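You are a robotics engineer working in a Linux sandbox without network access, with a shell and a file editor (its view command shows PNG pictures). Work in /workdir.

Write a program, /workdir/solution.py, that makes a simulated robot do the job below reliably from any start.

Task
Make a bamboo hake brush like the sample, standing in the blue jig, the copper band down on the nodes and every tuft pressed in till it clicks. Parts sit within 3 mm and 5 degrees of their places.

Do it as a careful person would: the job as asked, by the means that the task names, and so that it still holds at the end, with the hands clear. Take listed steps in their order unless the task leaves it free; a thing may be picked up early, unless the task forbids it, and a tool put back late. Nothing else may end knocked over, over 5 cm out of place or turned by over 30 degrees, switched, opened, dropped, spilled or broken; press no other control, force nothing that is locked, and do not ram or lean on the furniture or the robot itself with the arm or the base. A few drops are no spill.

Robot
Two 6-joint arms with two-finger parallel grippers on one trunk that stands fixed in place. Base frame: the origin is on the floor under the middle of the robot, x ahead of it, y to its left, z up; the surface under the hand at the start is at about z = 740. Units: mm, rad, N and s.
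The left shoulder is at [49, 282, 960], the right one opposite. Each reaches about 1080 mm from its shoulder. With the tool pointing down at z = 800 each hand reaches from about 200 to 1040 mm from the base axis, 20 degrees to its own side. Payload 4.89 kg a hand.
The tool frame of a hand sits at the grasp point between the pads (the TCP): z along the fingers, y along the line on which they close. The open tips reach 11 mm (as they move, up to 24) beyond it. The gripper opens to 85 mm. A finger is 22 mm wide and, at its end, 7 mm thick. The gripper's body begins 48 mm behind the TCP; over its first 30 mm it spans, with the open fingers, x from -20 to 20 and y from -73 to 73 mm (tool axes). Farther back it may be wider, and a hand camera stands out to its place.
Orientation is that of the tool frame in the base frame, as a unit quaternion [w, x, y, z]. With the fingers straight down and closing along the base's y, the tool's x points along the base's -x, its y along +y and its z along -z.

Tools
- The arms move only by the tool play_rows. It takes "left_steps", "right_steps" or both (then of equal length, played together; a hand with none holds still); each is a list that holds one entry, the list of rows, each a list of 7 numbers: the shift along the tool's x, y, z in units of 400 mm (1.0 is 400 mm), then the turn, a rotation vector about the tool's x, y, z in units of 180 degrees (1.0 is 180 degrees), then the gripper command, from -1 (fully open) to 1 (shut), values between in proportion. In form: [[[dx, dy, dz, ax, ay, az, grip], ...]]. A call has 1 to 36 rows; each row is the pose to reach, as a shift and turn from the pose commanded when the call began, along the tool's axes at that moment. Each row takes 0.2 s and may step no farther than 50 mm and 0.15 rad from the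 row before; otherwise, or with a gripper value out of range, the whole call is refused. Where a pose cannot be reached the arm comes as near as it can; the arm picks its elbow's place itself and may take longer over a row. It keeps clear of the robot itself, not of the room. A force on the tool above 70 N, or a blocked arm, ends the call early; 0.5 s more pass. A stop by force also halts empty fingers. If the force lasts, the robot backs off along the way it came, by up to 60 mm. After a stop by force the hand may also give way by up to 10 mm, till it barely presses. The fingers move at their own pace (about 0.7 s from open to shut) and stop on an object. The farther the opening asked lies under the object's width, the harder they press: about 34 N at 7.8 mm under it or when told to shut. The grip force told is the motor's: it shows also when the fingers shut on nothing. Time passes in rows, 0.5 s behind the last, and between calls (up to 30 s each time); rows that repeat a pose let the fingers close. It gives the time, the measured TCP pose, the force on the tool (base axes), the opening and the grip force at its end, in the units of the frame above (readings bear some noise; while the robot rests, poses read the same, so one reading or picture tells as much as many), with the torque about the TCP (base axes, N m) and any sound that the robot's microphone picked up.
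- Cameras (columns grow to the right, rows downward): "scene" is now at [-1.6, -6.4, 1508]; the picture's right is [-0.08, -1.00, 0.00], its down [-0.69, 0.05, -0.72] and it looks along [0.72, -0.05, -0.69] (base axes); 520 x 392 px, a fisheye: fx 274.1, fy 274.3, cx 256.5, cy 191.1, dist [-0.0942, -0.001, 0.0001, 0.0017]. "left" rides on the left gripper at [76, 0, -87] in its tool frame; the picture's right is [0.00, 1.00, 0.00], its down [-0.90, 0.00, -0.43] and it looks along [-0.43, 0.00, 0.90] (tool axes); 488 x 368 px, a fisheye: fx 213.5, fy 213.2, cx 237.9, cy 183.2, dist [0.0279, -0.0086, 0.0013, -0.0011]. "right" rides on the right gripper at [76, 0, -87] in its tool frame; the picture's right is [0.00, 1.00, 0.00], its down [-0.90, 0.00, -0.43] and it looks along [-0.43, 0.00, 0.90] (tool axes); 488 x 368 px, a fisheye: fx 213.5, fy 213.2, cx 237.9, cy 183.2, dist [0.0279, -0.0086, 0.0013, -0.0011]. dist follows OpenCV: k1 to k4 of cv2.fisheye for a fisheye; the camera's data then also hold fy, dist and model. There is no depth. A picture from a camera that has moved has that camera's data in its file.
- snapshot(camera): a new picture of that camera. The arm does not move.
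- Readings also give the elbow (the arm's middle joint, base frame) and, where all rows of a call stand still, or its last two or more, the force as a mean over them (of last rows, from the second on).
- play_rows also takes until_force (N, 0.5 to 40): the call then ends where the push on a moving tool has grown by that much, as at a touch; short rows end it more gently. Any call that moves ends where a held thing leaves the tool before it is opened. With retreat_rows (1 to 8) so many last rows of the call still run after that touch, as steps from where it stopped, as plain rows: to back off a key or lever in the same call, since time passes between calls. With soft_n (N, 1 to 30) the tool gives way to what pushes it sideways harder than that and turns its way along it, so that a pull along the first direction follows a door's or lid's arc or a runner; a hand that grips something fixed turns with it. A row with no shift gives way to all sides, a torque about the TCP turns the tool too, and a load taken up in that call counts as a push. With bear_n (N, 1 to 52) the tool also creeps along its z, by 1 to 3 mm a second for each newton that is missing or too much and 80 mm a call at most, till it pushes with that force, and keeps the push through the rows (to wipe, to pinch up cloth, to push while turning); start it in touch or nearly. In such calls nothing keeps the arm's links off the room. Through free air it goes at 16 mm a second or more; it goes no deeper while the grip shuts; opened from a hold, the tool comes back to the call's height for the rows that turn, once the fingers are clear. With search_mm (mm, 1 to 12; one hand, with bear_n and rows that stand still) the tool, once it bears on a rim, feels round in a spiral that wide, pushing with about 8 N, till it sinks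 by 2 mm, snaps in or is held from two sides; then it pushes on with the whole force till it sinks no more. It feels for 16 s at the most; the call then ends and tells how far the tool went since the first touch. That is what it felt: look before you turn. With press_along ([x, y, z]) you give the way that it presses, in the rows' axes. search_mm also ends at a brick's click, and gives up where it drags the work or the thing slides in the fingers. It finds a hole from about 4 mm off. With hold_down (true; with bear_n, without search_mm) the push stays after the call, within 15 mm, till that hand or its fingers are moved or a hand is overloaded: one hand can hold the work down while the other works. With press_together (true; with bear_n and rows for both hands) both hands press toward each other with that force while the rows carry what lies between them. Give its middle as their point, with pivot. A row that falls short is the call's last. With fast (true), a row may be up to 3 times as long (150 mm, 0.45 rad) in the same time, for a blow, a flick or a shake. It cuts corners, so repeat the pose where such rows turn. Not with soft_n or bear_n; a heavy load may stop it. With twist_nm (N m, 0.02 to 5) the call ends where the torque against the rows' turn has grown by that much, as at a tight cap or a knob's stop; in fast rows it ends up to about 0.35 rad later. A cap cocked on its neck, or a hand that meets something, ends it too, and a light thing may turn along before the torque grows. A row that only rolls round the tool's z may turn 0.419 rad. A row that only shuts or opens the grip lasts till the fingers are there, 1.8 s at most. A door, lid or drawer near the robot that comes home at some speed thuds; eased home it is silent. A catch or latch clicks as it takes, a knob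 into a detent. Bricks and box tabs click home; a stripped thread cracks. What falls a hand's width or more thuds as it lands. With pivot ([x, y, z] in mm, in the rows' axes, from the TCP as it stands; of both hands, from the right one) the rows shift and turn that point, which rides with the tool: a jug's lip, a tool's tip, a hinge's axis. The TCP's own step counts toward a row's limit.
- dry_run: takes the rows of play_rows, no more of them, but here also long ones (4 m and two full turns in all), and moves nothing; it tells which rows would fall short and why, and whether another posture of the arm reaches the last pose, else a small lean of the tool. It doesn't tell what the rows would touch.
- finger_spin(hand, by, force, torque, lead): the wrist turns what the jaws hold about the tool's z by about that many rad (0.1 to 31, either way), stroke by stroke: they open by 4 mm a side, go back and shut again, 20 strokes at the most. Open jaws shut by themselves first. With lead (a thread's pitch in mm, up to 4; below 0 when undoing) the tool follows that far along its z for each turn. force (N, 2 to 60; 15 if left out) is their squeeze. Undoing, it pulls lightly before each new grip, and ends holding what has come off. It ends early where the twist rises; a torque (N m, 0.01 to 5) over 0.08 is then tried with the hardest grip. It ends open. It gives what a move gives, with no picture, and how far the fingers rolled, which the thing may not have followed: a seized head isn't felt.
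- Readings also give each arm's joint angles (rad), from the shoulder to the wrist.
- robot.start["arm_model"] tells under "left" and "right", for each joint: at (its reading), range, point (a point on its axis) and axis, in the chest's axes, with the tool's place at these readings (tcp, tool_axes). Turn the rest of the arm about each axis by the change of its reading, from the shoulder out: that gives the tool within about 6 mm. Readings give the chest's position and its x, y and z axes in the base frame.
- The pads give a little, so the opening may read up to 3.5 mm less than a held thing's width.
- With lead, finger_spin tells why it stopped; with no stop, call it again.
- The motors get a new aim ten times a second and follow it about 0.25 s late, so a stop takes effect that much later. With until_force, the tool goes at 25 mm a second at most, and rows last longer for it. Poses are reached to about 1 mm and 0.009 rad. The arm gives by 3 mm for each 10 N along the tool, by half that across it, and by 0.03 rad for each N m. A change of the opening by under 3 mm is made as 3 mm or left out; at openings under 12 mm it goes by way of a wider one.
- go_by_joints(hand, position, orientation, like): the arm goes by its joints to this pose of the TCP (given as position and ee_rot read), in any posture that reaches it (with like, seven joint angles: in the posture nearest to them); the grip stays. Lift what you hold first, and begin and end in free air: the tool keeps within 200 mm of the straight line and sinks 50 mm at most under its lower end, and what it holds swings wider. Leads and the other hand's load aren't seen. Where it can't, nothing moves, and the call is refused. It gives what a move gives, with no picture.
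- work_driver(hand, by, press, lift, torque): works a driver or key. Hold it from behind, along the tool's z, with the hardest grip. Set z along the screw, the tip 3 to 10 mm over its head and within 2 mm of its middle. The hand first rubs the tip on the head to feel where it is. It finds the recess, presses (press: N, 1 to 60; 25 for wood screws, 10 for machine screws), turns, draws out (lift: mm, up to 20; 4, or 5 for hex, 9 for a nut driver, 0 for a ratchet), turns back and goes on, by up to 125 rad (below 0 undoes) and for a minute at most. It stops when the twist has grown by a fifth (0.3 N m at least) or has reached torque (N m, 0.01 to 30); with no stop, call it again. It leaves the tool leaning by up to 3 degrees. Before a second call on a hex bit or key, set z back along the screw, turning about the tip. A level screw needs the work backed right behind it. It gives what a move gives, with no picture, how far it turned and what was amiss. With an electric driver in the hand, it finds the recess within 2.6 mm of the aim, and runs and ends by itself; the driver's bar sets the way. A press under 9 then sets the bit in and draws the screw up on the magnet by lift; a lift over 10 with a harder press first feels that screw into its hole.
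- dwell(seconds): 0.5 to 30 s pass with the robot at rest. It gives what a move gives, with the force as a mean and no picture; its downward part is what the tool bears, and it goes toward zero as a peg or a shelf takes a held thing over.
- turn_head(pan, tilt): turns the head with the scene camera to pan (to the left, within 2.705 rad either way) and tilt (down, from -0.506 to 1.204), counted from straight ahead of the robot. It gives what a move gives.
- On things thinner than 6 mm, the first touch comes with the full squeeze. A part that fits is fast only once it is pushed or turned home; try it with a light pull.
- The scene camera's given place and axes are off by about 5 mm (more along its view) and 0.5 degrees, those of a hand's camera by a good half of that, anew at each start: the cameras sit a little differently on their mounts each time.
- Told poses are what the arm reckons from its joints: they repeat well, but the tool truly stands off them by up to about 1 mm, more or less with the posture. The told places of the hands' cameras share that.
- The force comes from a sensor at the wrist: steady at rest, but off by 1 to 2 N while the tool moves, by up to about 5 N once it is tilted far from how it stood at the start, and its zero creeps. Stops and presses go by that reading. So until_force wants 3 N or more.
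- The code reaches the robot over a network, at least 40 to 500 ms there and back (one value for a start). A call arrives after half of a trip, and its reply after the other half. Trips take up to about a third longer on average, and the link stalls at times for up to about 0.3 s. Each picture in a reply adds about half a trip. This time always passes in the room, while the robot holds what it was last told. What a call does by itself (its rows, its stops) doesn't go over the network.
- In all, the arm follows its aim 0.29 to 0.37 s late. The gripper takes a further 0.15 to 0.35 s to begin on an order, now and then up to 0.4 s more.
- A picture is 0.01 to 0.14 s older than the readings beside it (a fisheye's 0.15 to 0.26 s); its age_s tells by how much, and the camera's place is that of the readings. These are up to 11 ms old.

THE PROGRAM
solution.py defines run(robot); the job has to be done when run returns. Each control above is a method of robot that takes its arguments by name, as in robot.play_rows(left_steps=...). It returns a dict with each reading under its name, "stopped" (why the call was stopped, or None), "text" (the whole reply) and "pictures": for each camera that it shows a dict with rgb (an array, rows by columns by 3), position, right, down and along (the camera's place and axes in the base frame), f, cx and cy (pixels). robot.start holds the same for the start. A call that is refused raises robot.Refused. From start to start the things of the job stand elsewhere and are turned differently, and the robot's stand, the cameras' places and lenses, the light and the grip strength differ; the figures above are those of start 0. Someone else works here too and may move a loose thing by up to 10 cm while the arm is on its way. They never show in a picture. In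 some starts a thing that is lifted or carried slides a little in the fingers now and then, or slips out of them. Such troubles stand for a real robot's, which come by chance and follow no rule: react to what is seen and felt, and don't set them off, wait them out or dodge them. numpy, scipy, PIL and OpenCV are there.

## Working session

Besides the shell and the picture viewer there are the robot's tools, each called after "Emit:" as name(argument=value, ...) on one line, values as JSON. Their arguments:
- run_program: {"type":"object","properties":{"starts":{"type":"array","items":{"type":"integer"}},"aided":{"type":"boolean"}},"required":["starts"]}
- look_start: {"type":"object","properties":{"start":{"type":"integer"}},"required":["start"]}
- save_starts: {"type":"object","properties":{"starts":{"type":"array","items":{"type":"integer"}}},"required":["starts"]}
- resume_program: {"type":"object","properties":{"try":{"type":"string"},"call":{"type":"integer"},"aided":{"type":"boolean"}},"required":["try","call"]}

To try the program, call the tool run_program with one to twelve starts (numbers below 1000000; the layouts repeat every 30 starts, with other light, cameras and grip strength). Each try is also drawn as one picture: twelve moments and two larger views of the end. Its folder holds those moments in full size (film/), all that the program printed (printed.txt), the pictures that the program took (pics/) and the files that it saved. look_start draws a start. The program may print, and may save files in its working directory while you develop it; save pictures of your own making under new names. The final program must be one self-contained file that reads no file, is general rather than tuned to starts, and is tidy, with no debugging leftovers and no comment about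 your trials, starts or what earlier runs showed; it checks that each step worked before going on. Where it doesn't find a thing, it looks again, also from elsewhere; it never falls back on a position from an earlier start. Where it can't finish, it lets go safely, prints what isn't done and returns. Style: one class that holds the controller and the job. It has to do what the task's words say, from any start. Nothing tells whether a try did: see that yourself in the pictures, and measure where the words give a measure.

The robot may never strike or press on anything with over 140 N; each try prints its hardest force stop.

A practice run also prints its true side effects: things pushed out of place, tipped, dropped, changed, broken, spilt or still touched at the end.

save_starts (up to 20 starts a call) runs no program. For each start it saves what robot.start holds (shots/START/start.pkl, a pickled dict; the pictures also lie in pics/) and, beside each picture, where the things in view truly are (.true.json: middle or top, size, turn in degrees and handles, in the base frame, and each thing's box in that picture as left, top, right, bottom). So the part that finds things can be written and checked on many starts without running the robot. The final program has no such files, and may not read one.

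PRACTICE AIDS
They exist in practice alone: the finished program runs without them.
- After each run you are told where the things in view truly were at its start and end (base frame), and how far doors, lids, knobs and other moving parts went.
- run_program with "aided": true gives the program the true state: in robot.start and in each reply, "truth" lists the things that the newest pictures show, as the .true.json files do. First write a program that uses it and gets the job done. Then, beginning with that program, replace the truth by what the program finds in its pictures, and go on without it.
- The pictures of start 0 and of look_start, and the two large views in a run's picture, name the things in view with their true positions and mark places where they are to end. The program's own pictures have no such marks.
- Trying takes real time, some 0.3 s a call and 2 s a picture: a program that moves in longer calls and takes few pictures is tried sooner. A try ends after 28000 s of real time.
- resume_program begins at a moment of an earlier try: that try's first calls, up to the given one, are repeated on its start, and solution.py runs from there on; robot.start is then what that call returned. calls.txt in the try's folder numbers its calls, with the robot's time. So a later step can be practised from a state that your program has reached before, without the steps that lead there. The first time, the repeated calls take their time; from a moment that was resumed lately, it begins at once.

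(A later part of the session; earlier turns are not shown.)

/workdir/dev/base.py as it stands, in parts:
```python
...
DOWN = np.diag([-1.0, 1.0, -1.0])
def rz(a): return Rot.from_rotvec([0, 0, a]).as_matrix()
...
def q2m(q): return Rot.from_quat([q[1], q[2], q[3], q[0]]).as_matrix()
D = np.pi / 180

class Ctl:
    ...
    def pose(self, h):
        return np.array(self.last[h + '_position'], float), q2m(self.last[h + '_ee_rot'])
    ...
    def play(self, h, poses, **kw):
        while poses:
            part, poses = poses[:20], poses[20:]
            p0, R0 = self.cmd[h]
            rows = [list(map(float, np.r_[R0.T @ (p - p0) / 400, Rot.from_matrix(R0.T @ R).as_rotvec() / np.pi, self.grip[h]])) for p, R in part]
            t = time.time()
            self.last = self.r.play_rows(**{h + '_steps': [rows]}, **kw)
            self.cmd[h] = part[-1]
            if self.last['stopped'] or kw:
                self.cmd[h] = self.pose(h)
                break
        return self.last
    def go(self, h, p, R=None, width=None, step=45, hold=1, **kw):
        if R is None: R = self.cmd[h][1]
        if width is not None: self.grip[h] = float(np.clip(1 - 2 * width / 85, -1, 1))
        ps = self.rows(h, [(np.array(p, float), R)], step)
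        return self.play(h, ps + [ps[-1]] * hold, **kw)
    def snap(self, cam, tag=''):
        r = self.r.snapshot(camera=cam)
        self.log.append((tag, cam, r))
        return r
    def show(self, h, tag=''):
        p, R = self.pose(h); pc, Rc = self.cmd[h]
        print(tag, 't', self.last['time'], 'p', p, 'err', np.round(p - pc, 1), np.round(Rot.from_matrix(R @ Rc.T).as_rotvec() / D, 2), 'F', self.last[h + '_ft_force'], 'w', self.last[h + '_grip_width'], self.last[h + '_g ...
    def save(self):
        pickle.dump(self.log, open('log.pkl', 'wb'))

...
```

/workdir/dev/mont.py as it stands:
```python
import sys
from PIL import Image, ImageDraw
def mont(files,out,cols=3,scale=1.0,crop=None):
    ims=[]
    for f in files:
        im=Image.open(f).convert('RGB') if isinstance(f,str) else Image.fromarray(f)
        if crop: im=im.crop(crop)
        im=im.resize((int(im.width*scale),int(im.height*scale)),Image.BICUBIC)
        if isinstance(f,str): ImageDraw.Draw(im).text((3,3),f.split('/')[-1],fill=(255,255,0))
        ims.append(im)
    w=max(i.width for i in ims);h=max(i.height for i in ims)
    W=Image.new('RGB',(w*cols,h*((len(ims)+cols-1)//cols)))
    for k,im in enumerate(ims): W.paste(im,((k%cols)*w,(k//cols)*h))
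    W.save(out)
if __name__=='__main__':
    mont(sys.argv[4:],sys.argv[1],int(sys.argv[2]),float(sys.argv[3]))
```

View /workdir/v/a.png

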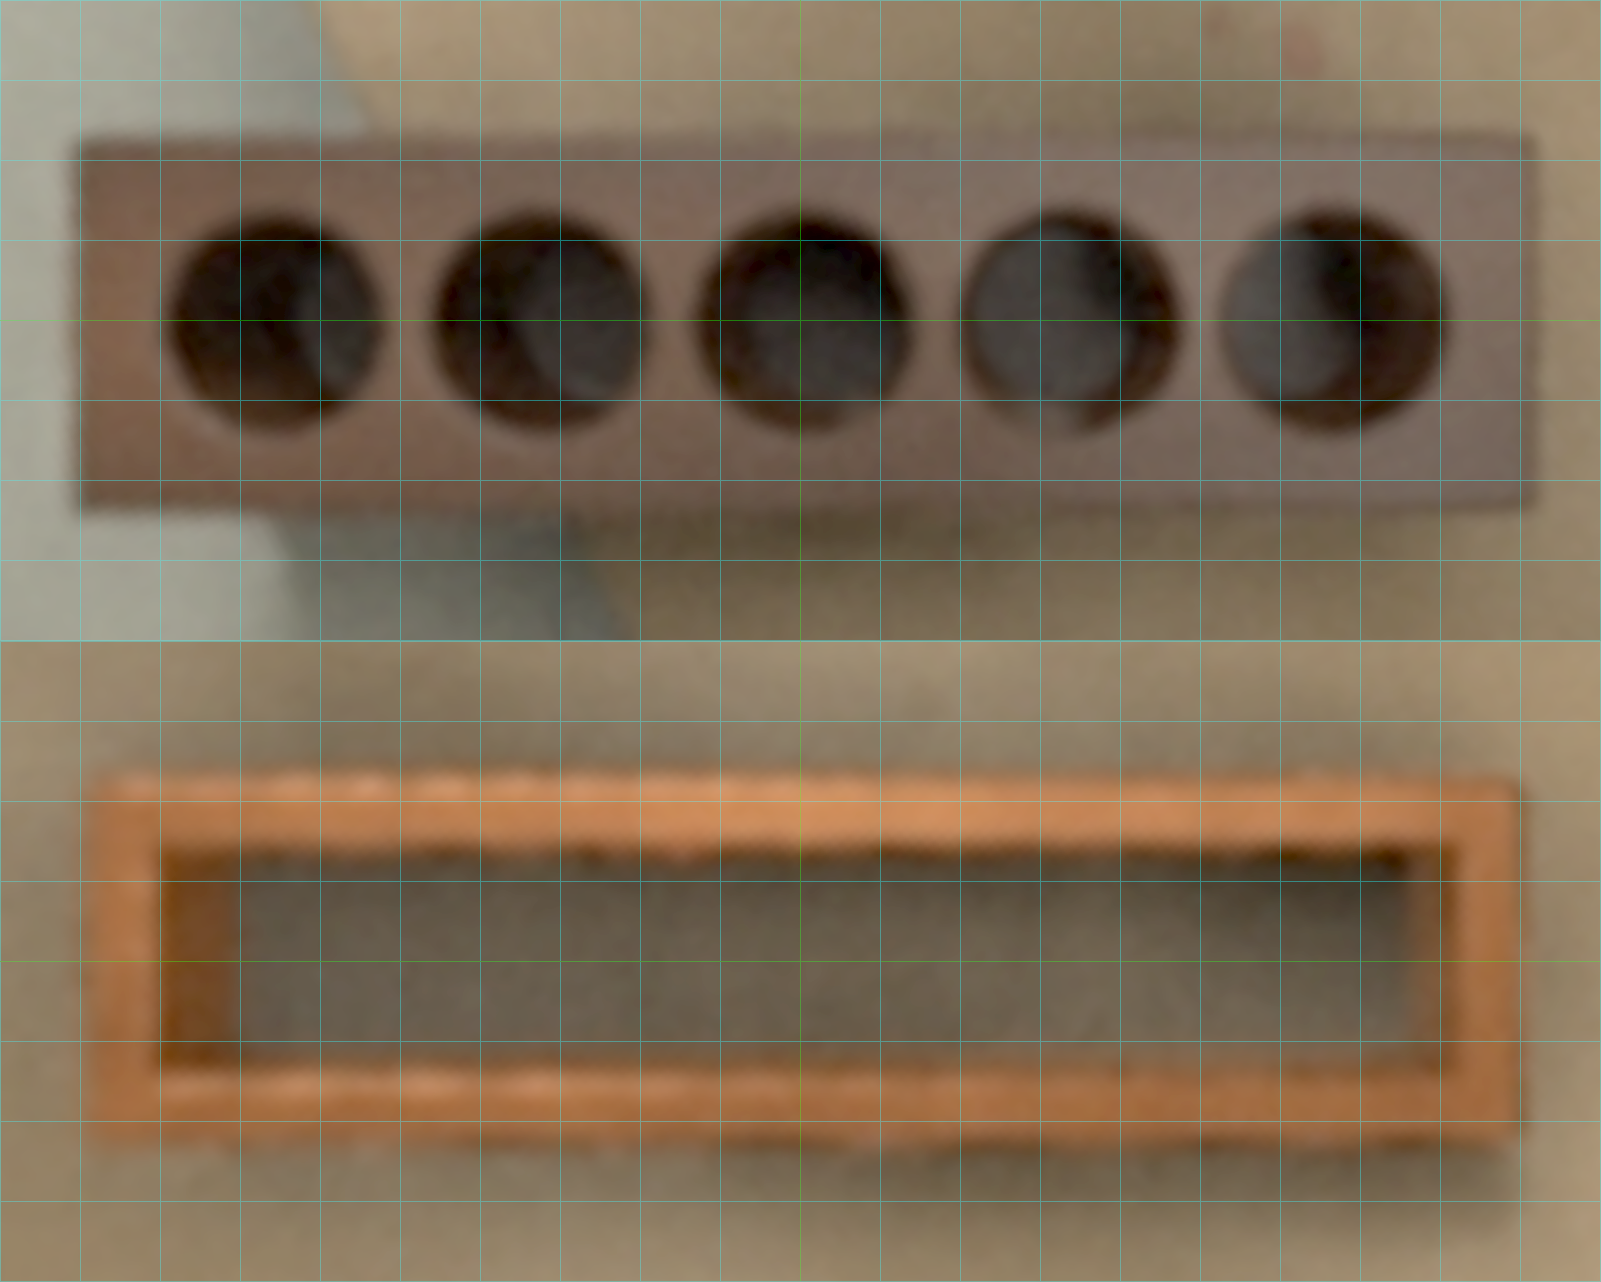

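View /workdir/v/b.png

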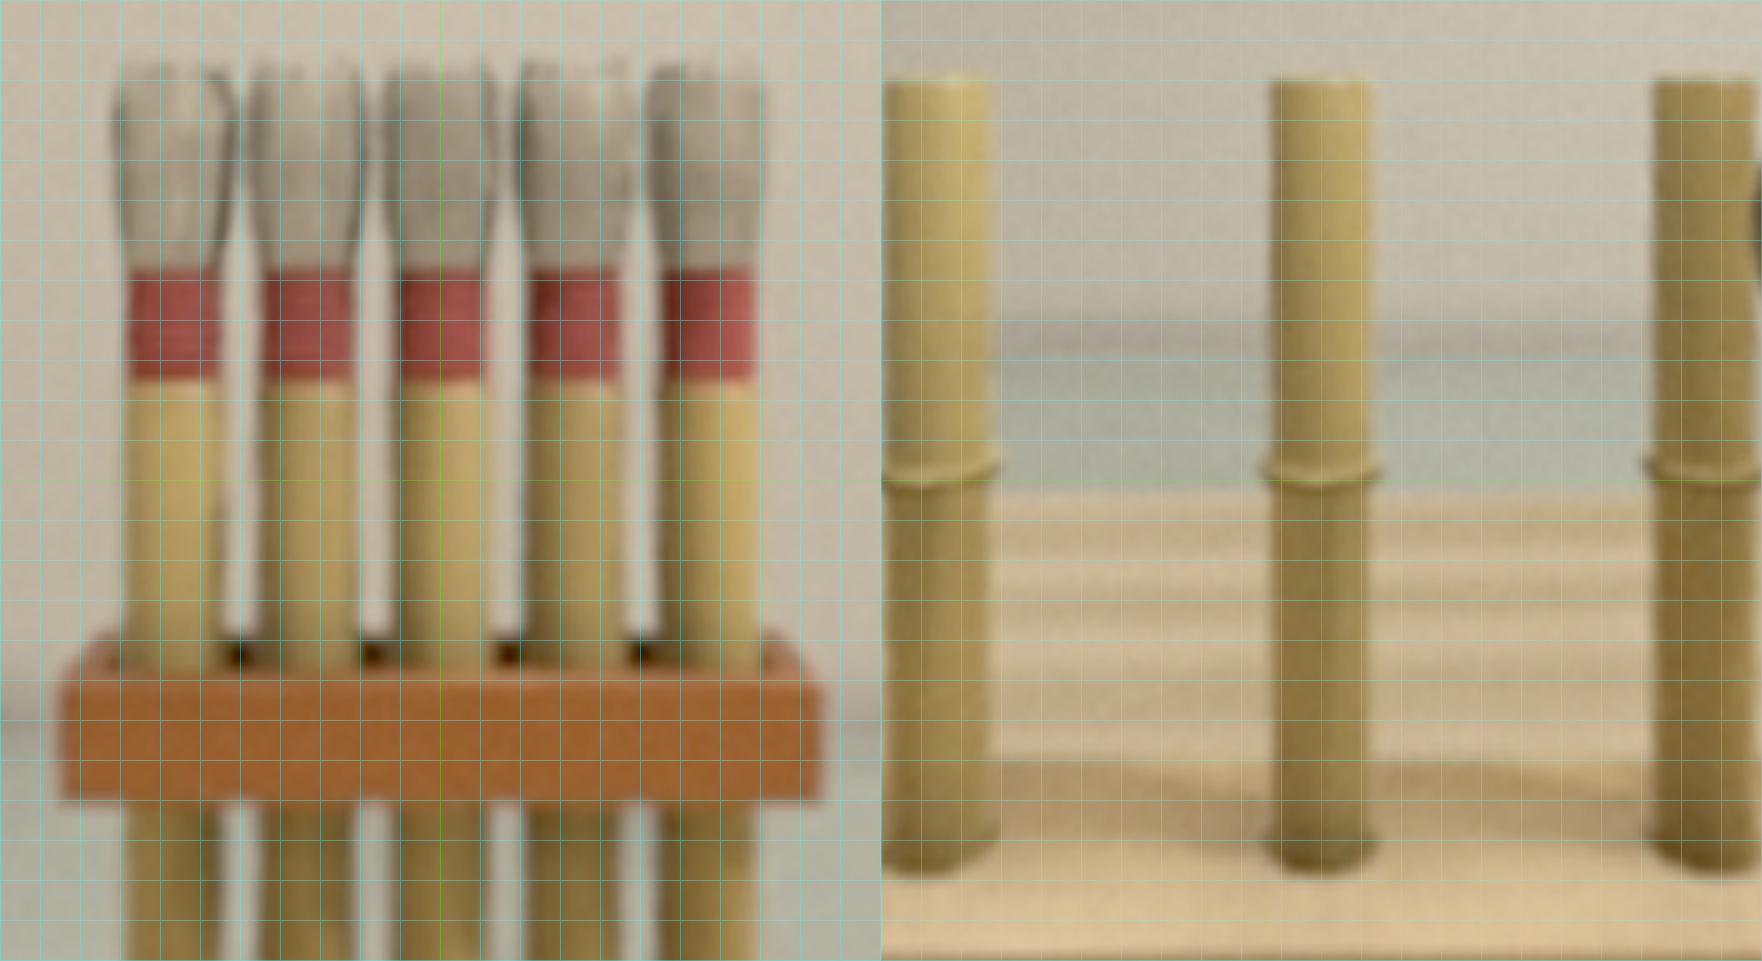

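```bash
cd /workdir; python3 - <<'E'
s=open('dev/base.py').read()
s=s.replace("""            self.cmd[h] = part[-1]
            if self.last['stopped'] or kw:
                self.cmd[h] = self.pose(h)
                break
""","""            self.cmd[h] = part[-1]
            p, R = self.pose(h)
            if self.last['stopped'] and 'until_force' in kw:
                d = part[-1][0] - p0; d = d / np.linalg.norm(d)
                self.cmd[h] = (p0 + d * ((p - p0) @ d), part[-1][1])
                break
            if 'bear_n' in kw:
                self.cmd[h] = (p, part[-1][1])
            elif self.last['stopped'] or np.linalg.norm(p - part[-1][0]) > 12:
                self.cmd[h] = self.pose(h)
                print('RESYNC', self.last['text'][-400:])
                break
""")
s=s.replace("'pics', list(self.last.get('pictures', {})))","'T', self.last[h + '_wrist_torque'], [l for l in self.last['text'].split('\\n') if not l.startswith(('left', 'right', 'chest', 'head', 'time', 'stopped'))])")
s=s.replace("self.last['stopped'], 'T'","(self.last['stopped'] or '')[:18], 'T'")
s+='''
def tr(c, name, cam='scene'):
    r = c.snap(cam, 'truth')
    out = [t for t in r['truth'] if any(n in t['name'] for n in name.split())]
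    for t in out: print('   TRUE', t['name'], t['centre'], t['yaw'], t['tilt'], t['foot_top_z'])
    return out
'''
open('dev/base.py','w').write(s)
E
cat > dev/e3.py <<'E'
def run(robot):
    c = Ctl(robot)
    h = 'left'
    for k in range(4):
        c.go(h, [650, 0, 1000], DOWN, hold=2); c.show(h, 'same')
    for k in range(6):
        c.go(h, [650, 0, 998 - 2 * k], DOWN, hold=2); c.show(h, 'step')
    c.last = robot.dwell(seconds=1); c.show(h, 'dwell')
    J = np.array([649.9, -15.0, 775])
    R = rz(27 * D) @ DOWN
    c.go(h, [794, -99, 850], R, width=45)
    c.go(h, [794, -99, 777 - 12 + 24.5], R, hold=2); c.show(h, 'at bar')
    c.go(h, c.cmd[h][0], width=0, hold=5); c.show(h, 'grip')
    c.go(h, [794, -99, 860]); c.show(h, 'up'); c.snap(h, 'barheld')
    R = rz(90 * D) @ DOWN
    zt = 775 + 28 - 12 + 24.5
    c.go(h, [J[0], J[1], 860], R)
    c.go(h, [J[0], J[1], zt + 4], R, hold=2); c.show(h, 'over'); c.snap(h, 'barover')
    c.go(h, [J[0], J[1], zt - 14], R, step=2, until_force=5); c.show(h, 'in')
    c.go(h, c.cmd[h][0], width=40, hold=4); c.show(h, 'open')
    c.go(h, [J[0], J[1], 900]); tr(c, 'bar')
    c.go(h, [J[0], J[1] + 50, 950], R, width=30)
    for i in range(5):
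        py = 133 + 48 * i
        zg = 873 - 30 + 24.5
        c.go(h, [610, py, 950], R)
        c.go(h, [610, py, zg], R, hold=2); c.show(h, 'at pipe')
        c.go(h, c.cmd[h][0], width=0, hold=5); c.show(h, 'grip')
        c.go(h, [610, py, zg + 35], step=10); c.show(h, 'up')
        hy = J[1] + (i - 2) * 16.6
        c.go(h, [610, py, zg + 130])
        c.go(h, [J[0], hy, zg + 130])
        c.go(h, [J[0], hy, zg + 28 + 4], hold=2); c.show(h, 'over'); c.snap(h, 'pipeover')
        c.go(h, [J[0], hy, zg], step=2, until_force=4); c.show(h, 'in')
        c.go(h, c.cmd[h][0], width=30, hold=4); c.show(h, 'open')
        c.go(h, [J[0], hy, 950])
    tr(c, 'bar pipe')
    c.go(h, [J[0] + 76, J[1], 915], DOWN, width=85, hold=3); c.snap(h, 'tops')
    c.go(h, [650, 250, 1000], DOWN)
    c.save()
E
cat dev/base.py dev/e3.py > solution.py
```

```text
(no output)
```

Emit:
run_program(starts=[0], aided=true)

```text
start 0: the program ran to its end; ended at 142 s after 83 calls; force stops 0; side effects: none; picture: runs/006_start0/film.png
truly, at the start (base frame, mm): walnut butt bar middle [794.0, -99.0, 763.0], turned -153.0 degrees; bamboo pipe middle [610.0, 325.0, 813.0], turned -90.0 degrees; bamboo pipe middle [610.0, 277.0, 813.0], turned -90.0 degrees; bamboo pipe middle [610.0, 229.0, 813.0], turned -90.0 degrees; bamboo pipe middle [610.0, 181.0, 813.0], turned -90.0 degrees; bamboo pipe middle [610.0, 133.0, 813.0], turned -90.0 degrees; copper band middle [714.0, -192.0, 756.0], turned -139.0 degrees; goat hair tuft middle [570.0, -348.0, 773.0], turned 123.0 degrees; goat hair tuft middle [527.0, -37.0, 773.0], turned -169.0 degrees; goat hair tuft middle [523.0, -74.0, 773.0], turned -157.0 degrees; goat hair tuft middle [606.0, -410.0, 756.0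], turned -10.0 degrees; goat hair tuft middle [587.0, -419.0, 773.0], turned 93.0 degrees; bamboo sample brush middle [770.0, -320.0, 835.0], turned -90.0 degrees; iron brush jig middle [650.0, -15.0, 762.0], turned -90.0 degrees; brush parts board middle [650.0, -15.0, 758.0], turned -90.0 degrees; yellow painting smock middle [689.0, 582.0, 772.0], its own corners (two of the hem, then the upper outer ends) [[684.0, 661.0, 741.0], [694.0, 589.0, 741.0], [591.0, 533.0, 741.0], [766.0, 637.0, 741.0]], the middle of its top edge [667.0, 499.0, 745.0], 20% lying open
truly, at the end (base frame, mm): walnut butt bar middle [650.0, -15.0, 777.0], turned -90.0 degrees; bamboo pipe middle [650.0, 18.0, 827.0], turned -90.0 degrees; bamboo pipe middle [650.0, 1.0, 827.0], turned -90.0 degrees; bamboo pipe middle [650.0, -15.0, 827.0], turned -90.0 degrees; bamboo pipe middle [650.0, -32.0, 827.0], turned -90.0 degrees; bamboo pipe middle [650.0, -48.0, 827.0], turned -90.0 degrees; copper band middle [714.0, -192.0, 756.0], turned -139.0 degrees; goat hair tuft middle [570.0, -348.0, 773.0], turned 123.0 degrees; goat hair tuft middle [527.0, -37.0, 773.0], turned -169.0 degrees; goat hair tuft middle [523.0, -74.0, 773.0], turned -157.0 degrees; goat hair tuft middle [606.0, -410.0, 756.0], turned -10.0 degrees; goat hair tuft middle [587.0, -419.0, 773.0], turned 93.0 degrees; bamboo sample brush middle [770.0, -320.0, 835.0], turned -90.0 degrees; iron brush jig middle [650.0, -15.0, 762.0], turned -90.0 degrees; brush parts board middle [650.0, -15.0, 758.0], turned -90.0 degrees; yellow painting smock middle [689.0, 582.0, 772.0], its own corners (two of the hem, then the upper outer ends) [[684.0, 661.0, 741.0], [694.0, 589.0, 741.0], [591.0, 533.0, 741.0], [766.0, 637.0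, 741.0]], the middle of its top edge [667.0, 499.0, 745.0], 20% lying open
02] []
over t 87.7 p [650.4 -15.2 899.1] err [ 0.5 -0.2 -0.4] [ 0.08 -0.24 -0.08] F [-0.5, 0.3, 0.3] w 12.8 33.5 stop  T [-0.02, -0.06, 0.0] []
in t 90.9 p [649.8 -15.4 881.3] err [-0.1 -0.4  0. ] [ 0.08 -0.24 -0.08] F [0.3, 0.3, 1.4] w 12.8 33.8 stop stopped in row 12  T [-0.05, 0.0, 0.0] []
open t 93.3 p [649.8 -15.3 881.4] err [-0.1 -0.3  0.1] [ 0.08 -0.24 -0.08] F [0.2, 0.5, 0.2] w 29.6 0.1 stop  T [-0.07, 0.03, 0.0] []
at pipe t 98.5 p [609.6 277.2 867. ] err [-0.4  0.2 -0.5] [ 0.08 -0.24 -0.08] F [-0.2, 0.0, 0.5] w 29.6 0.0 stop  T [0.01, -0.03, 0.0] []
grip t 101.1 p [609.6 277.2 867.1] err [-0.4  0.2 -0.4] [ 0.08 -0.24 -0.08] F [-0.1, 0.1, 0.7] w 12.8 34.1 stop  T [0.0, -0.01, 0.01] []
up t 102.8 p [609.9 277.1 901.8] err [-0.1  0.1 -0.7] [ 0.08 -0.24 -0.08] F [0.2, -0.1, -0.7] w 12.8 33.6 stop  T [0.02, 0.04, -0.02] []
over t 108.4 p [650.1   1.5 899.2] err [ 0.2 -0.1 -0.3] [-0.16  0.   -0.08] F [-0.4, 0.0, 0.1] w 12.8 33.6 stop  T [0.0, -0.06, 0.0] []
in t 111.5 p [650.1   1.6 881.4] err [ 0.2 -0.   0. ] [-0.16  0.   -0.08] F [-0.2, 0.4, 1.1] w 12.8 34.0 stop stopped in row 12  T [-0.05, -0.02, 0.02] []
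open t 113.7 p [650.1   1.6 881.4] err [ 0.2 -0.   0. ] [-0.16  0.   -0.08] F [-0.2, 0.9, -0.1] w 29.6 0.1 stop  T [-0.1, -0.03, 0.01] []
at pipe t 119.1 p [610.1 325.3 867. ] err [ 0.1  0.3 -0.5] [ 0.    0.   -0.08] F [0.0, 0.0, 0.0] w 29.6 0.0 stop  T [0.01, -0.01, 0.01] []
grip t 121.6 p [610.1 325.3 867.1] err [ 0.1  0.3 -0.4] [-0.   -0.16 -0.08] F [0.0, -0.3, 0.2] w 12.8 33.9 stop  T [0.05, -0.01, 0.0] []
up t 123.4 p [610.  325.1 901.9] err [ 0.   0.1 -0.6] [ 0.    0.   -0.08] F [0.1, 0.4, -0.1] w 12.8 33.7 stop  T [-0.04, 0.03, -0.02] []
over t 129.0 p [650.   18.1 899.4] err [ 0.1 -0.1 -0.1] [-0.16  0.   -0.08] F [0.4, 0.0, 0.1] w 12.8 33.8 stop  T [-0.01, 0.02, 0.01] []
in t 132.1 p [649.8  18.  881.2] err [-0.1 -0.2  0. ] [-0.08 -0.08 -0.08] F [0.3, 0.2, 1.1] w 12.8 33.8 stop stopped in row 12  T [-0.03, 0.01, -0.01] []
open t 134.5 p [649.7  18.  881.1] err [-0.2 -0.2 -0.1] [-0.08 -0.08 -0.08] F [0.3, 0.2, 0.1] w 29.6 0.0 stop  T [-0.03, 0.04, 0.01] []
   TRUE walnut butt bar [650.0, -15.0, 777.0] -90.0 0 [763.0, 791.0]
   TRUE bamboo pipe [650.0, 18.0, 827.0] -90.0 0 [767.0, 887.0]
   TRUE bamboo pipe [650.0, 1.0, 827.0] -90.0 0 [767.0, 887.0]
   TRUE bamboo pipe [650.0, -15.0, 827.0] -90.0 0 [767.0, 887.0]
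   TRUE bamboo pipe [650.0, -32.0, 827.0] -90.0 0 [767.0, 887.0]
   TRUE bamboo pipe [650.0, -48.0, 827.0] -90.0 0 [767.0, 887.0]
```

```bash
cd /workdir; head -40 runs/006_start0/printed.txt | cut -c1-250; python3 dev/mont.py v/a.png 4 1 $(ls runs/006_start0/pics/*left.png | tail -n +2)
```

```text
same t 2.3 p [6.4990e+02 1.0000e-01 1.0002e+03] err [-0.1  0.1  0.2] [0. 0. 0.] F [0.3, 0.3, -0.5] w 85.2 0.2 stop  T [-0.04, 0.07, 0.0] []
same t 3.7 p [6.4990e+02 3.0000e-01 1.0003e+03] err [-0.1  0.3  0.3] [0. 0. 0.] F [0.1, 0.1, -0.3] w 85.2 0.2 stop  T [-0.02, 0.02, 0.0] []
same t 5.0 p [6.4990e+02 3.0000e-01 1.0003e+03] err [-0.1  0.3  0.3] [0. 0. 0.] F [0.1, 0.2, -0.5] w 85.2 0.0 stop  T [-0.05, 0.04, 0.0] []
same t 6.4 p [6.4990e+02 3.0000e-01 1.0003e+03] err [-0.1  0.3  0.3] [0. 0. 0.] F [0.3, -0.1, -0.2] w 85.2 0.1 stop  T [0.0, 0.06, 0.0] []
step t 7.7 p [6.497e+02 2.000e-01 9.982e+02] err [-0.3  0.2  0.2] [0. 0. 0.] F [-0.3, 0.2, -0.2] w 85.2 0.1 stop  T [-0.04, -0.04, 0.02] []
step t 9.0 p [6.498e+02 2.000e-01 9.963e+02] err [-0.2  0.2  0.3] [0. 0. 0.] F [0.2, 0.2, 0.0] w 85.2 0.0 stop  T [-0.04, 0.06, 0.01] []
step t 10.4 p [6.497e+02 1.000e-01 9.943e+02] err [-0.3  0.1  0.3] [0. 0. 0.] F [-0.3, 0.1, 0.3] w 85.2 0.0 stop  T [-0.01, -0.04, 0.02] []
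step t 11.7 p [6.497e+02 2.000e-01 9.922e+02] err [-0.3  0.2  0.2] [0. 0. 0.] F [0.0, 0.0, 0.3] w 85.2 0.1 stop  T [-0.01, 0.01, 0.01] []
step t 13.1 p [6.498e+02 5.000e-01 9.903e+02] err [-0.2  0.5  0.3] [0. 0. 0.] F [-0.3, 0.2, 0.4] w 85.2 0.1 stop  T [-0.02, -0.04, 0.01] []
step t 14.4 p [6.497e+02 2.000e-01 9.881e+02] err [-0.3  0.2  0.1] [0. 0. 0.] F [0.4, 0.0, 0.0] w 85.2 0.1 stop  T [0.01, 0.06, 0.01] []
dwell t 16.0 p [6.497e+02 2.000e-01 9.882e+02] err [-0.3  0.2  0.2] [0. 0. 0.] F [0.5, 0.1, -0.2] w 85.2 0.1 stop  T [-0.02, 0.07, 0.01] []
at bar t 19.4 p [794.2 -99.  790. ] err [0.2 0.  0.5] [ 0.05 -0.22  0.07] F [-0.2, 0.5, 0.6] w 45.2 0.0 stop  T [-0.07, -0.02, 0.01] []
grip t 21.8 p [794.3 -99.  790.2] err [0.3 0.  0.7] [ 0.05 -0.22  0.07] F [0.1, 0.4, 0.4] w 24.0 33.5 stop  T [-0.05, 0.03, 0.01] []
up t 23.1 p [794.1 -99.1 860.8] err [ 0.1 -0.1  0.8] [0.   0.   0.07] F [0.3, 0.0, -0.9] w 24.0 34.2 stop  T [0.0, 0.04, -0.01] []
over t 27.1 p [649.8 -15.2 819.5] err [-0.1 -0.2  0. ] [-0.24 -0.08 -0.08] F [-0.2, 0.3, 0.4] w 24.0 34.1 stop  T [-0.03, -0.03, 0.01] []
in t 30.0 p [650.  -15.3 804.1] err [ 0.1 -0.3  2.6] [-0.   -0.16 -0.08] F [-0.9, -0.8, 3.6] w 24.0 33.3 stop  T [0.28, -0.01, 0.03] []
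open t 32.6 p [650.  -15.3 804.2] err [ 0.1 -0.3  2.7] [ 0.08 -0.24 -0.08] F [-0.1, -0.5, -0.2] w 40.4 0.1 stop  T [0.09, 0.0, 0.02] []
   TRUE walnut butt bar [650.0, -15.0, 777.0] -90.0 0 [763.0, 791.0]
at pipe t 38.7 p [610.3 133.1 867.4] err [ 0.3  0.1 -0.1] [ 0.08 -0.08 -0.08] F [0.0, 0.0, -0.2] w 30.4 0.0 stop  T [0.0, 0.0, 0.0] []
grip t 41.2 p [610.2 133.1 867.6] err [0.2 0.1 0.1] [ 0.08 -0.24 -0.08] F [-0.1, 0.2, -0.3] w 12.8 33.3 stop  T [-0.02, 0.0, 0.0] []
up t 43.0 p [609.7 133.1 902.6] err [-0.3  0.1  0.1] [ 0.08 -0.24 -0.08] F [-0.3, 0.2, -1.1] w 12.8 33.6 stop  T [-0.02, -0.03, -0.02] []
over t 48.2 p [649.5 -48.4 899.8] err [-0.4 -0.2  0.3] [ 0.08 -0.24 -0.08] F [0.2, 0.1, 0.2] w 12.8 34.0 stop  T [0.0, 0.04, 0.02] []
in t 51.4 p [649.5 -48.3 881.6] err [-0.4 -0.1  0. ] [ 0.08 -0.24 -0.08] F [-0.3, -0.4, 1.5] w 12.8 33.9 stop stopped in row 12  T [0.07, -0.02, 0.01] []
open t 53.6 p [649.5 -48.3 881.6] err [-0.4 -0.1  0. ] [ 0.08 -0.24 -0.08] F [-0.4, -0.1, 0.0] w 29.6 0.1 stop  T [0.03, -0.06, 0.02] []
at pipe t 58.6 p [609.8 181.2 867.4] err [-0.2  0.2 -0.1] [ 0.08 -0.24 -0.08] F [0.6, 0.6, -0.1] w 29.6 0.0 stop  T [-0.08, 0.09, 0.01] []
grip t 60.9 p [609.8 181.2 867.5] err [-0.2  0.2  0. ] [ 0.08 -0.24 -0.08] F [0.5, 0.6, 0.1] w 12.8 33.8 stop  T [-0.07, 0.07, 0.0] []
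up t 62.7 p [609.9 181.3 902.2] err [-0.1  0.3 -0.3] [ 0.08 -0.24 -0.08] F [0.1, 0.2, -1.0] w 12.8 33.7 stop  T [-0.01, 0.02, -0.03] []
over t 67.9 p [650.3 -31.9 899.2] err [ 0.4 -0.3 -0.3] [ 0.08 -0.08 -0.08] F [0.1, -0.4, 0.2] w 12.8 33.5 stop  T [0.04, 0.03, 0.01] []
in t 70.9 p [650.5 -32.1 881.6] err [ 0.6 -0.5  0. ] [ 0.08 -0.24 -0.08] F [-0.7, 0.2, 0.8] w 12.8 33.8 stop stopped in row 11  T [-0.03, -0.11, -0.01] []
open t 73.0 p [650.4 -32.1 881.6] err [ 0.5 -0.5  0. ] [ 0.08 -0.24 -0.08] F [-0.7, 0.0, 0.4] w 29.6 0.1 stop  T [0.01, -0.1, 0.0] []
at pipe t 78.0 p [610.1 228.7 867.3] err [ 0.1 -0.3 -0.2] [ 0.08 -0.24 -0.08] F [-0.6, 0.0, 0.1] w 29.6 0.0 stop  T [-0.01, -0.07, 0.01] []
grip t 80.6 p [610.1 228.6 867.3] err [ 0.1 -0.4 -0.2] [ 0.08 -0.24 -0.08] F [-0.7, -0.1, -0.1] w 12.8 34.0 stop  T [0.01, -0.07, 0.0] []
up t 82.3 p [609.7 228.8 902.6] err [-0.3 -0.2  0.1] [ 0.08 -0.24 -0.08] F [-0.2, -0.1, -0.8] w 12.8 33.3 stop  T [0.01, -0.01, -0.02] []
over t 87.7 p [650.4 -15.2 899.1] err [ 0.5 -0.2 -0.4] [ 0.08 -0.24 -0.08] F [-0.5, 0.3, 0.3] w 12.8 33.5 stop  T [-0.02, -0.06, 0.0] []
in t 90.9 p [649.8 -15.4 881.3] err [-0.1 -0.4  0. ] [ 0.08 -0.24 -0.08] F [0.3, 0.3, 1.4] w 12.8 33.8 stop stopped in row 12  T [-0.05, 0.0, 0.0] []
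open t 93.3 p [649.8 -15.3 881.4] err [-0.1 -0.3  0.1] [ 0.08 -0.24 -0.08] F [0.2, 0.5, 0.2] w 29.6 0.1 stop  T [-0.07, 0.03, 0.0] []
at pipe t 98.5 p [609.6 277.2 867. ] err [-0.4  0.2 -0.5] [ 0.08 -0.24 -0.08] F [-0.2, 0.0, 0.5] w 29.6 0.0 stop  T [0.01, -0.03, 0.0] []
grip t 101.1 p [609.6 277.2 867.1] err [-0.4  0.2 -0.4] [ 0.08 -0.24 -0.08] F [-0.1, 0.1, 0.7] w 12.8 34.1 stop  T [0.0, -0.01, 0.01] []
up t 102.8 p [609.9 277.1 901.8] err [-0.1  0.1 -0.7] [ 0.08 -0.24 -0.08] F [0.2, -0.1, -0.7] w 12.8 33.6 stop  T [0.02, 0.04, -0.02] []
over t 108.4 p [650.1   1.5 899.2] err [ 0.2 -0.1 -0.3] [-0.16  0.   -0.08] F [-0.4, 0.0, 0.1] w 12.8 33.6 stop  T [0.0, -0.06, 0.0] []
```

View /workdir/v/a.png

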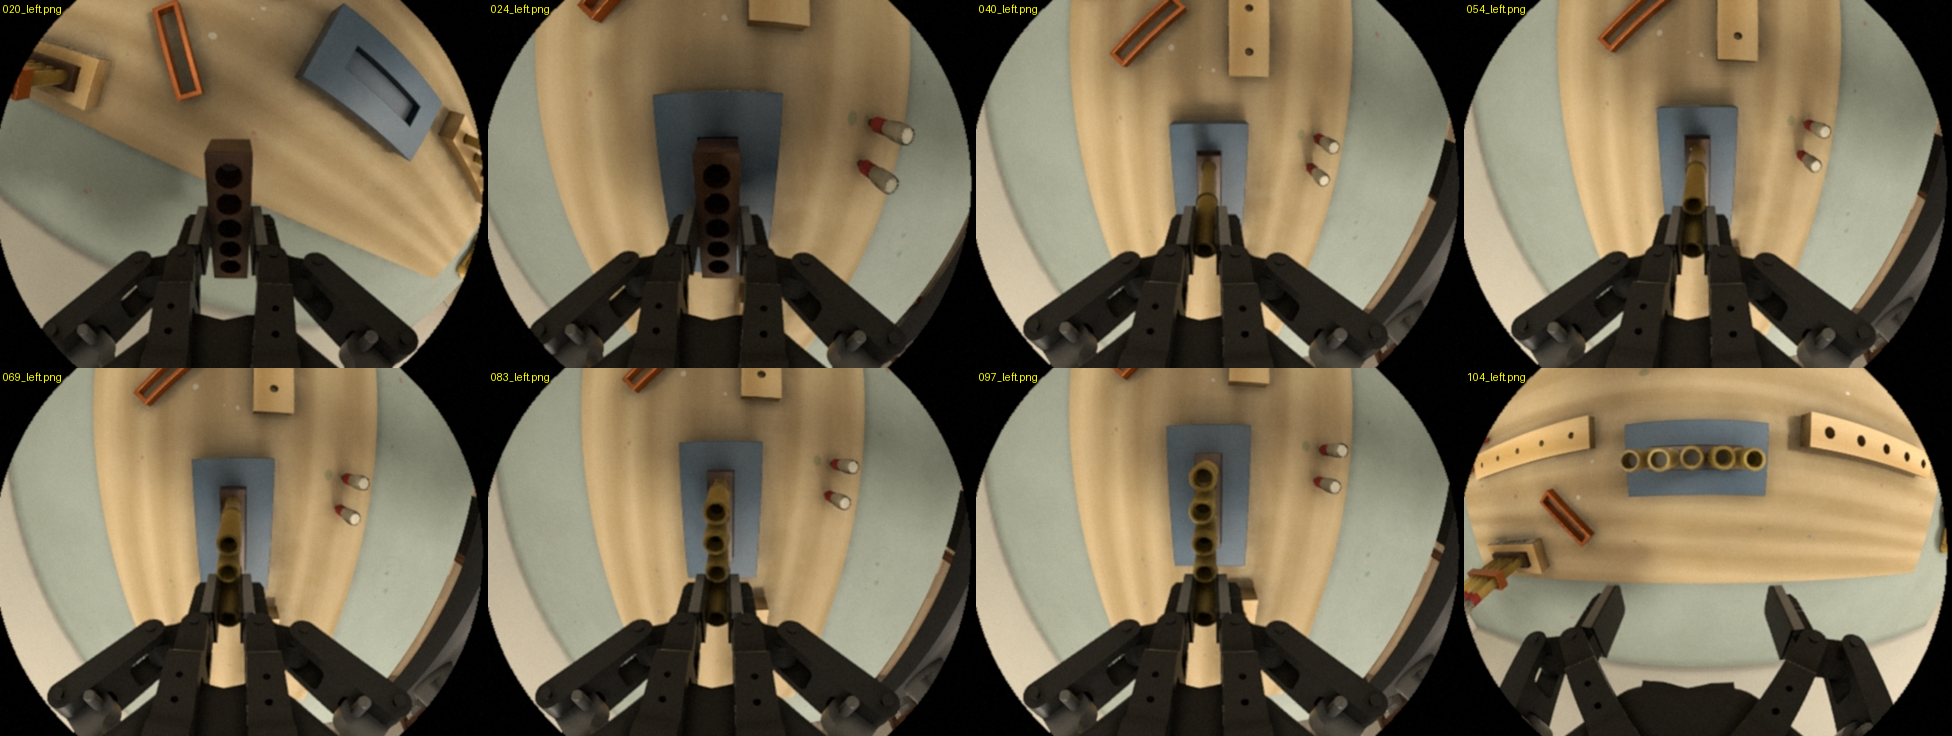

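View /workdir/runs/006_start0/film.png

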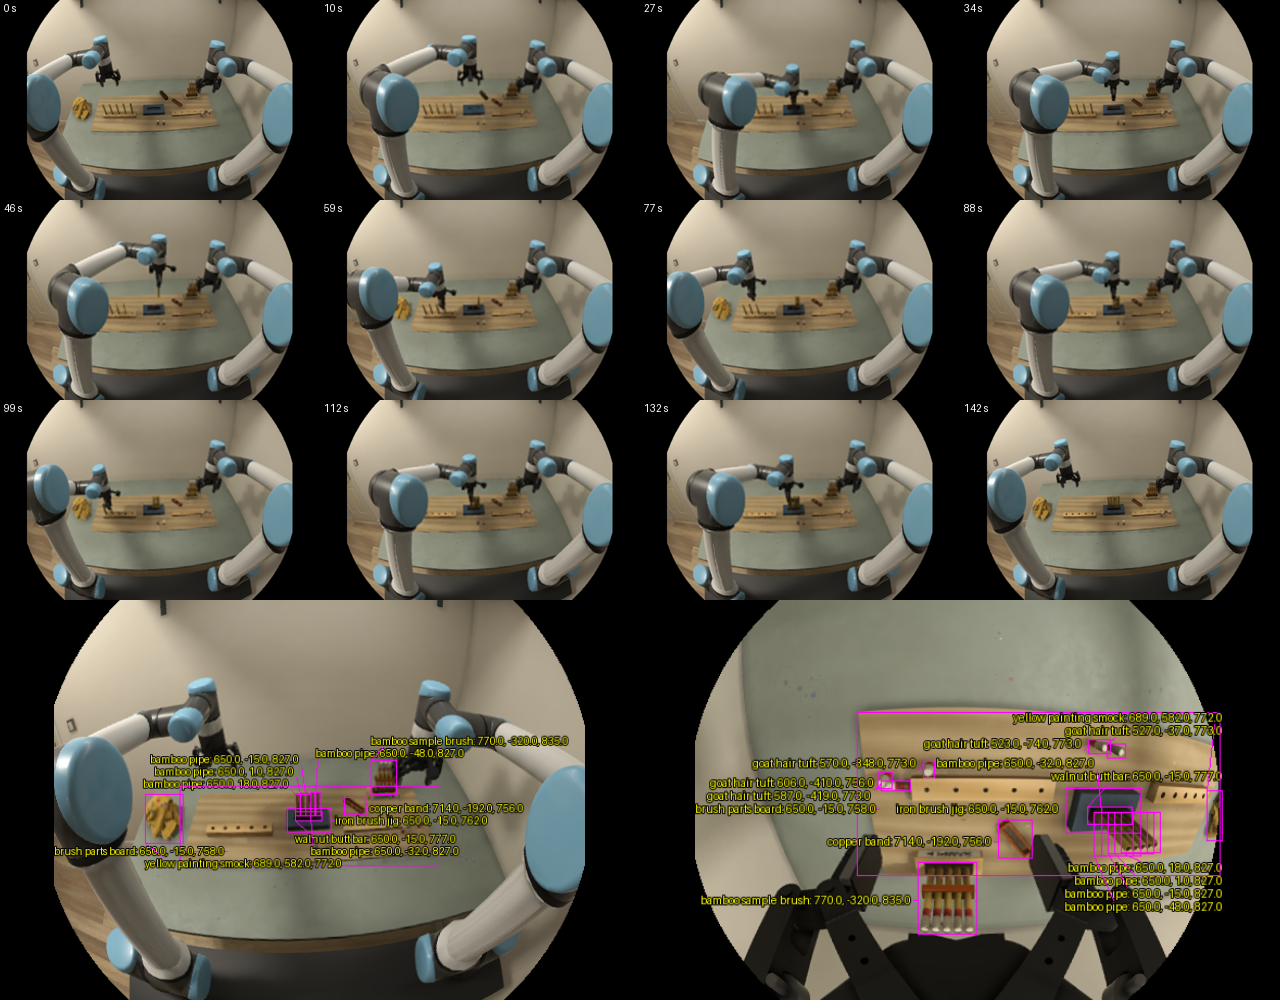

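```bash
cd /workdir; tail -3 runs/006_start0/calls.txt; python3 - <<'E'
s=open('dev/base.py').read()
s=s.replace("if not l.startswith(('left', 'right', 'chest', 'head', 'time', 'stopped'))]","if not l.startswith(('left_', 'right_', 'chest', 'head', 'time', 'left joints', 'right joints'))]")
s=s.replace("D = np.pi / 180","D = np.pi / 180\nnp.set_printoptions(suppress=True)")
open('dev/base.py','w').write(s)
E
cat > dev/e4.py <<'E'
def run(robot):
    c = Ctl(robot)
    h = 'right'
    o = np.array([0.85, 0.35, 0])
    J = np.array([650, -15.0, 775]) + o
    R = rz(41 * D) @ DOWN
    c.go(h, [600, -250, 1020], DOWN); c.go(h, [714, -192, 1020], R, width=45)
    zg = 749 + 2 + 24.5
    c.go(h, o + [714, -192, zg], R, hold=2); c.show(h, 'at band')
    c.go(h, c.cmd[h][0], width=0, hold=5); c.show(h, 'grip')
    c.go(h, [714, -192, 950]); c.show(h, 'up'); c.snap(h, 'bandheld')
    R = rz(-90 * D) @ DOWN
    c.go(h, [J[0], J[1], 950], R)
    zt = zg + 887 - 749
    c.go(h, [J[0], J[1], zt + 3], R, hold=2); c.show(h, 'over'); c.snap(h, 'bandover')
    c.go(h, [J[0], J[1], zt - 20], R, step=2, until_force=4); c.show(h, 'in')
    c.go(h, [J[0], J[1], zt - 52], R, step=2, until_force=4); c.show(h, 'in')
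    c.go(h, c.cmd[h][0], width=40, hold=4); c.show(h, 'open')
    c.go(h, [J[0], J[1], 980]); c.show(h, 'up'); tr(c, 'band pipe')
    for i, (t, yaw, depth) in enumerate([([527, -37], 90, 38), ([523, -74], 90, 24), ([570, -348], 0, 38)]):
        R = rz(-yaw * D) @ DOWN
        c.go(h, [*t, 980], R, width=32)
        zg = 798 - depth + 24.5
        c.go(h, o + [*t, zg], R, hold=2); c.show(h, 'at tuft')
        c.go(h, c.cmd[h][0], width=0, hold=5); c.show(h, 'grip')
        c.go(h, [*t, 980]); c.show(h, 'up'); c.snap(h, 'tuftheld')
        R = rz(-90 * D) @ DOWN
        hy = J[1] - (i - 2) * 16.6
        zt = zg + 887 - 749
        c.go(h, [J[0], hy, 980], R)
        c.go(h, [J[0], hy, zt + 3], R, hold=2); c.show(h, 'over'); c.snap(h, 'tuftover')
        for k in range(0, 16, 1 if i == 0 else 2):
            c.go(h, [J[0], hy, zt - k], R, hold=2); c.show(h, 'push %d' % k)
        c.go(h, [J[0], hy, zt - 9], R, hold=2); c.show(h, 'back')
        c.go(h, c.cmd[h][0], width=30, hold=4); c.show(h, 'open')
        c.go(h, [J[0], hy, 980]); c.show(h, 'up'); tr(c, 'tuft', h)
    c.save()
E
cat dev/base.py dev/e4.py > solution.py
```

```text
81 139.7 s play_rows
82 139.8 s snapshot
83 142.1 s play_rows
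```

Emit:
resume_program(try="runs/006_start0", call=83, aided=true)

```text
start 0: the program ran to its end; ended at 266 s after 82 calls; force stops 0; side effects: none; picture: runs/007_start0/film.png
truly, at the start (base frame, mm): walnut butt bar middle [794.0, -99.0, 763.0], turned -153.0 degrees; bamboo pipe middle [610.0, 325.0, 813.0], turned -90.0 degrees; bamboo pipe middle [610.0, 277.0, 813.0], turned -90.0 degrees; bamboo pipe middle [610.0, 229.0, 813.0], turned -90.0 degrees; bamboo pipe middle [610.0, 181.0, 813.0], turned -90.0 degrees; bamboo pipe middle [610.0, 133.0, 813.0], turned -90.0 degrees; copper band middle [714.0, -192.0, 756.0], turned -139.0 degrees; goat hair tuft middle [570.0, -348.0, 773.0], turned 123.0 degrees; goat hair tuft middle [527.0, -37.0, 773.0], turned -169.0 degrees; goat hair tuft middle [523.0, -74.0, 773.0], turned -157.0 degrees; goat hair tuft middle [606.0, -410.0, 756.0], turned -10.0 degrees; goat hair tuft middle [587.0, -419.0, 773.0], turned 93.0 degrees; bamboo sample brush middle [770.0, -320.0, 835.0], turned -90.0 degrees; iron brush jig middle [650.0, -15.0, 762.0], turned -90.0 degrees; brush parts board middle [650.0, -15.0, 758.0], turned -90.0 degrees; yellow painting smock middle [689.0, 582.0, 772.0], its own corners (two of the hem, then the upper outer ends) [[684.0, 661.0, 741.0], [694.0, 589.0, 741.0], [591.0, 533.0, 741.0], [766.0, 637.0, 741.0]], the middle of its top edge [667.0, 499.0, 745.0], 20% lying open
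truly, at the end (base frame, mm): walnut butt bar middle [650.0, -15.0, 777.0], turned -90.0 degrees; bamboo pipe middle [651.0, 18.0, 827.0], turned -90.0 degrees; bamboo pipe middle [650.0, 2.0, 827.0], turned -90.0 degrees; bamboo pipe middle [650.0, -15.0, 827.0], turned -90.0 degrees; bamboo pipe middle [650.0, -32.0, 827.0], turned -90.0 degrees; bamboo pipe middle [650.0, -48.0, 827.0], turned -89.0 degrees; copper band middle [650.0, -14.0, 846.0], turned 90.0 degrees; goat hair tuft middle [651.0, -15.0, 904.0], turned 33.0 degrees; goat hair tuft middle [650.0, 18.0, 903.0], turned -168.0 degrees; goat hair tuft middle [650.0, 1.0, 904.0], turned -158.0 degrees; goat hair tuft middle [606.0, -410.0, 756.0], turned -10.0 degrees; goat hair tuft middle [587.0, -419.0, 773.0], turned 93.0 degrees; iron brush jig middle [650.0, -15.0, 762.0], turned -90.0 degrees; brush parts board middle [650.0, -15.0, 758.0], turned -90.0 degrees; bamboo sample brush middle [770.0, -320.0, 835.0], turned -90.0 degrees; yellow painting smock middle [689.0, 582.0, 772.0], its own corners (two of the hem, then the upper outer ends) [[684.0, 661.0, 741.0], [694.0, 589.0, 741.0], [591.0, 533.0, 741.0], [766.0, 637.0, 741.0]], the middle of its top edge [667.0, 499.0, 745.0], 20% lying open
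 88 [746.0, 765.0]
   TRUE goat hair tuft [587.0, -419.0, 773.0] 93.0 0 [749.0, 798.0]
at tuft t 241.0 p [ 569.5 -346.9  785.2] err [-1.4  0.8  0.7] [-0.11 -0.   -0.23] F [0.1, 0.1, -0.2] w 32.8 0.1 stop  T [-0.02, 0.0, 0.0] []
grip t 243.3 p [ 569.2 -347.6  785. ] err [-1.6  0.   0.5] [-0.11 -0.   -0.23] F [-0.3, 0.3, 0.3] w 13.2 33.4 stop  T [-0.05, -0.05, -0.01] []
up t 245.2 p [ 568.5 -347.5  980.3] err [-1.5  0.5  0.3] [-0.11 -0.   -0.23] F [0.3, 0.2, -0.3] w 13.2 33.9 stop  T [-0.04, 0.02, -0.02] []
over t 250.3 p [650.7 -14.5 925.7] err [-0.1  0.2  0.2] [ 0.08  0.08 -0.16] F [0.4, -0.4, 0.0] w 13.2 33.9 stop  T [0.05, 0.05, -0.01] []
push 0 t 251.7 p [650.7 -14.6 922.4] err [-0.1  0.1 -0.1] [ 0.08  0.08 -0.16] F [0.3, -0.2, 0.0] w 13.2 34.2 stop  T [0.03, 0.03, -0.01] []
push 2 t 253.1 p [650.7 -14.5 920.3] err [-0.1  0.2 -0.2] [ 0.08  0.08 -0.16] F [0.2, -0.5, 0.1] w 13.2 33.8 stop  T [0.06, 0.02, -0.01] []
push 4 t 254.5 p [650.7 -14.6 918.6] err [-0.1  0.1  0.1] [ 0.08  0.08 -0.16] F [0.4, 0.0, -0.1] w 13.2 33.7 stop  T [0.0, 0.04, -0.01] []
push 6 t 255.8 p [650.7 -14.5 916.5] err [-0.1  0.2  0. ] [ 0.08  0.08 -0.16] F [0.0, -0.1, 0.0] w 13.2 33.9 stop  T [0.0, 0.0, 0.0] []
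push 8 t 257.1 p [650.6 -14.4 915.1] err [-0.2  0.2  0.6] [ 0.08  0.08 -0.16] F [0.4, -0.1, 2.0] w 13.2 33.5 stop  T [0.01, 0.06, 0.0] []
push 10 t 258.5 p [650.8 -14.2 914.9] err [-0.1  0.5  2.4] [ 0.16  0.   -0.16] F [0.2, 0.0, 4.6] w 13.2 33.5 stop  T [-0.02, 0.04, 0.0] []
push 12 t 259.8 p [651.1 -14.  914.7] err [0.2 0.7 4.2] [ 0.16  0.   -0.16] F [0.1, -0.2, 7.6] w 13.2 34.3 stop  T [-0.01, 0.02, 0.0] []
push 14 t 261.2 p [651.  -14.4 914.5] err [0.1 0.2 6. ] [ 0.16 -0.16 -0.16] F [0.4, 0.3, 12.0] w 13.2 33.7 stop  T [-0.08, 0.06, 0.0] []
back t 262.5 p [651.2 -14.3 915. ] err [0.4 0.3 1.5] [ 0.08  0.08 -0.16] F [0.0, -0.5, 3.0] w 13.2 33.4 stop  T [0.06, 0.0, -0.01] []
open t 264.6 p [651.2 -14.3 913.6] err [0.4 0.3 0.1] [ 0.08  0.08 -0.16] F [0.3, 0.0, -0.8] w 30.0 0.0 stop  T [0.0, 0.04, -0.01] []
up t 266.0 p [650.8 -14.4 980.1] err [-0.1  0.2  0.1] [ 0.08  0.08 -0.16] F [-0.1, 0.3, -0.7] w 30.0 0.1 stop  T [-0.04, -0.01, -0.01] []
   TRUE goat hair tuft [651.0, -15.0, 904.0] 33.0 0 [879.0, 928.0]
   TRUE goat hair tuft [650.0, 18.0, 903.0] -168.0 0 [878.0, 927.0]
   TRUE goat hair tuft [650.0, 1.0, 904.0] -158.0 0 [879.0, 928.0]
   TRUE goat hair tuft [606.0, -410.0, 756.0] -10.0 88 [746.0, 765.0]
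   TRUE goat hair tuft [587.0, -419.0, 773.0] 93.0 0 [749.0, 798.0]
```

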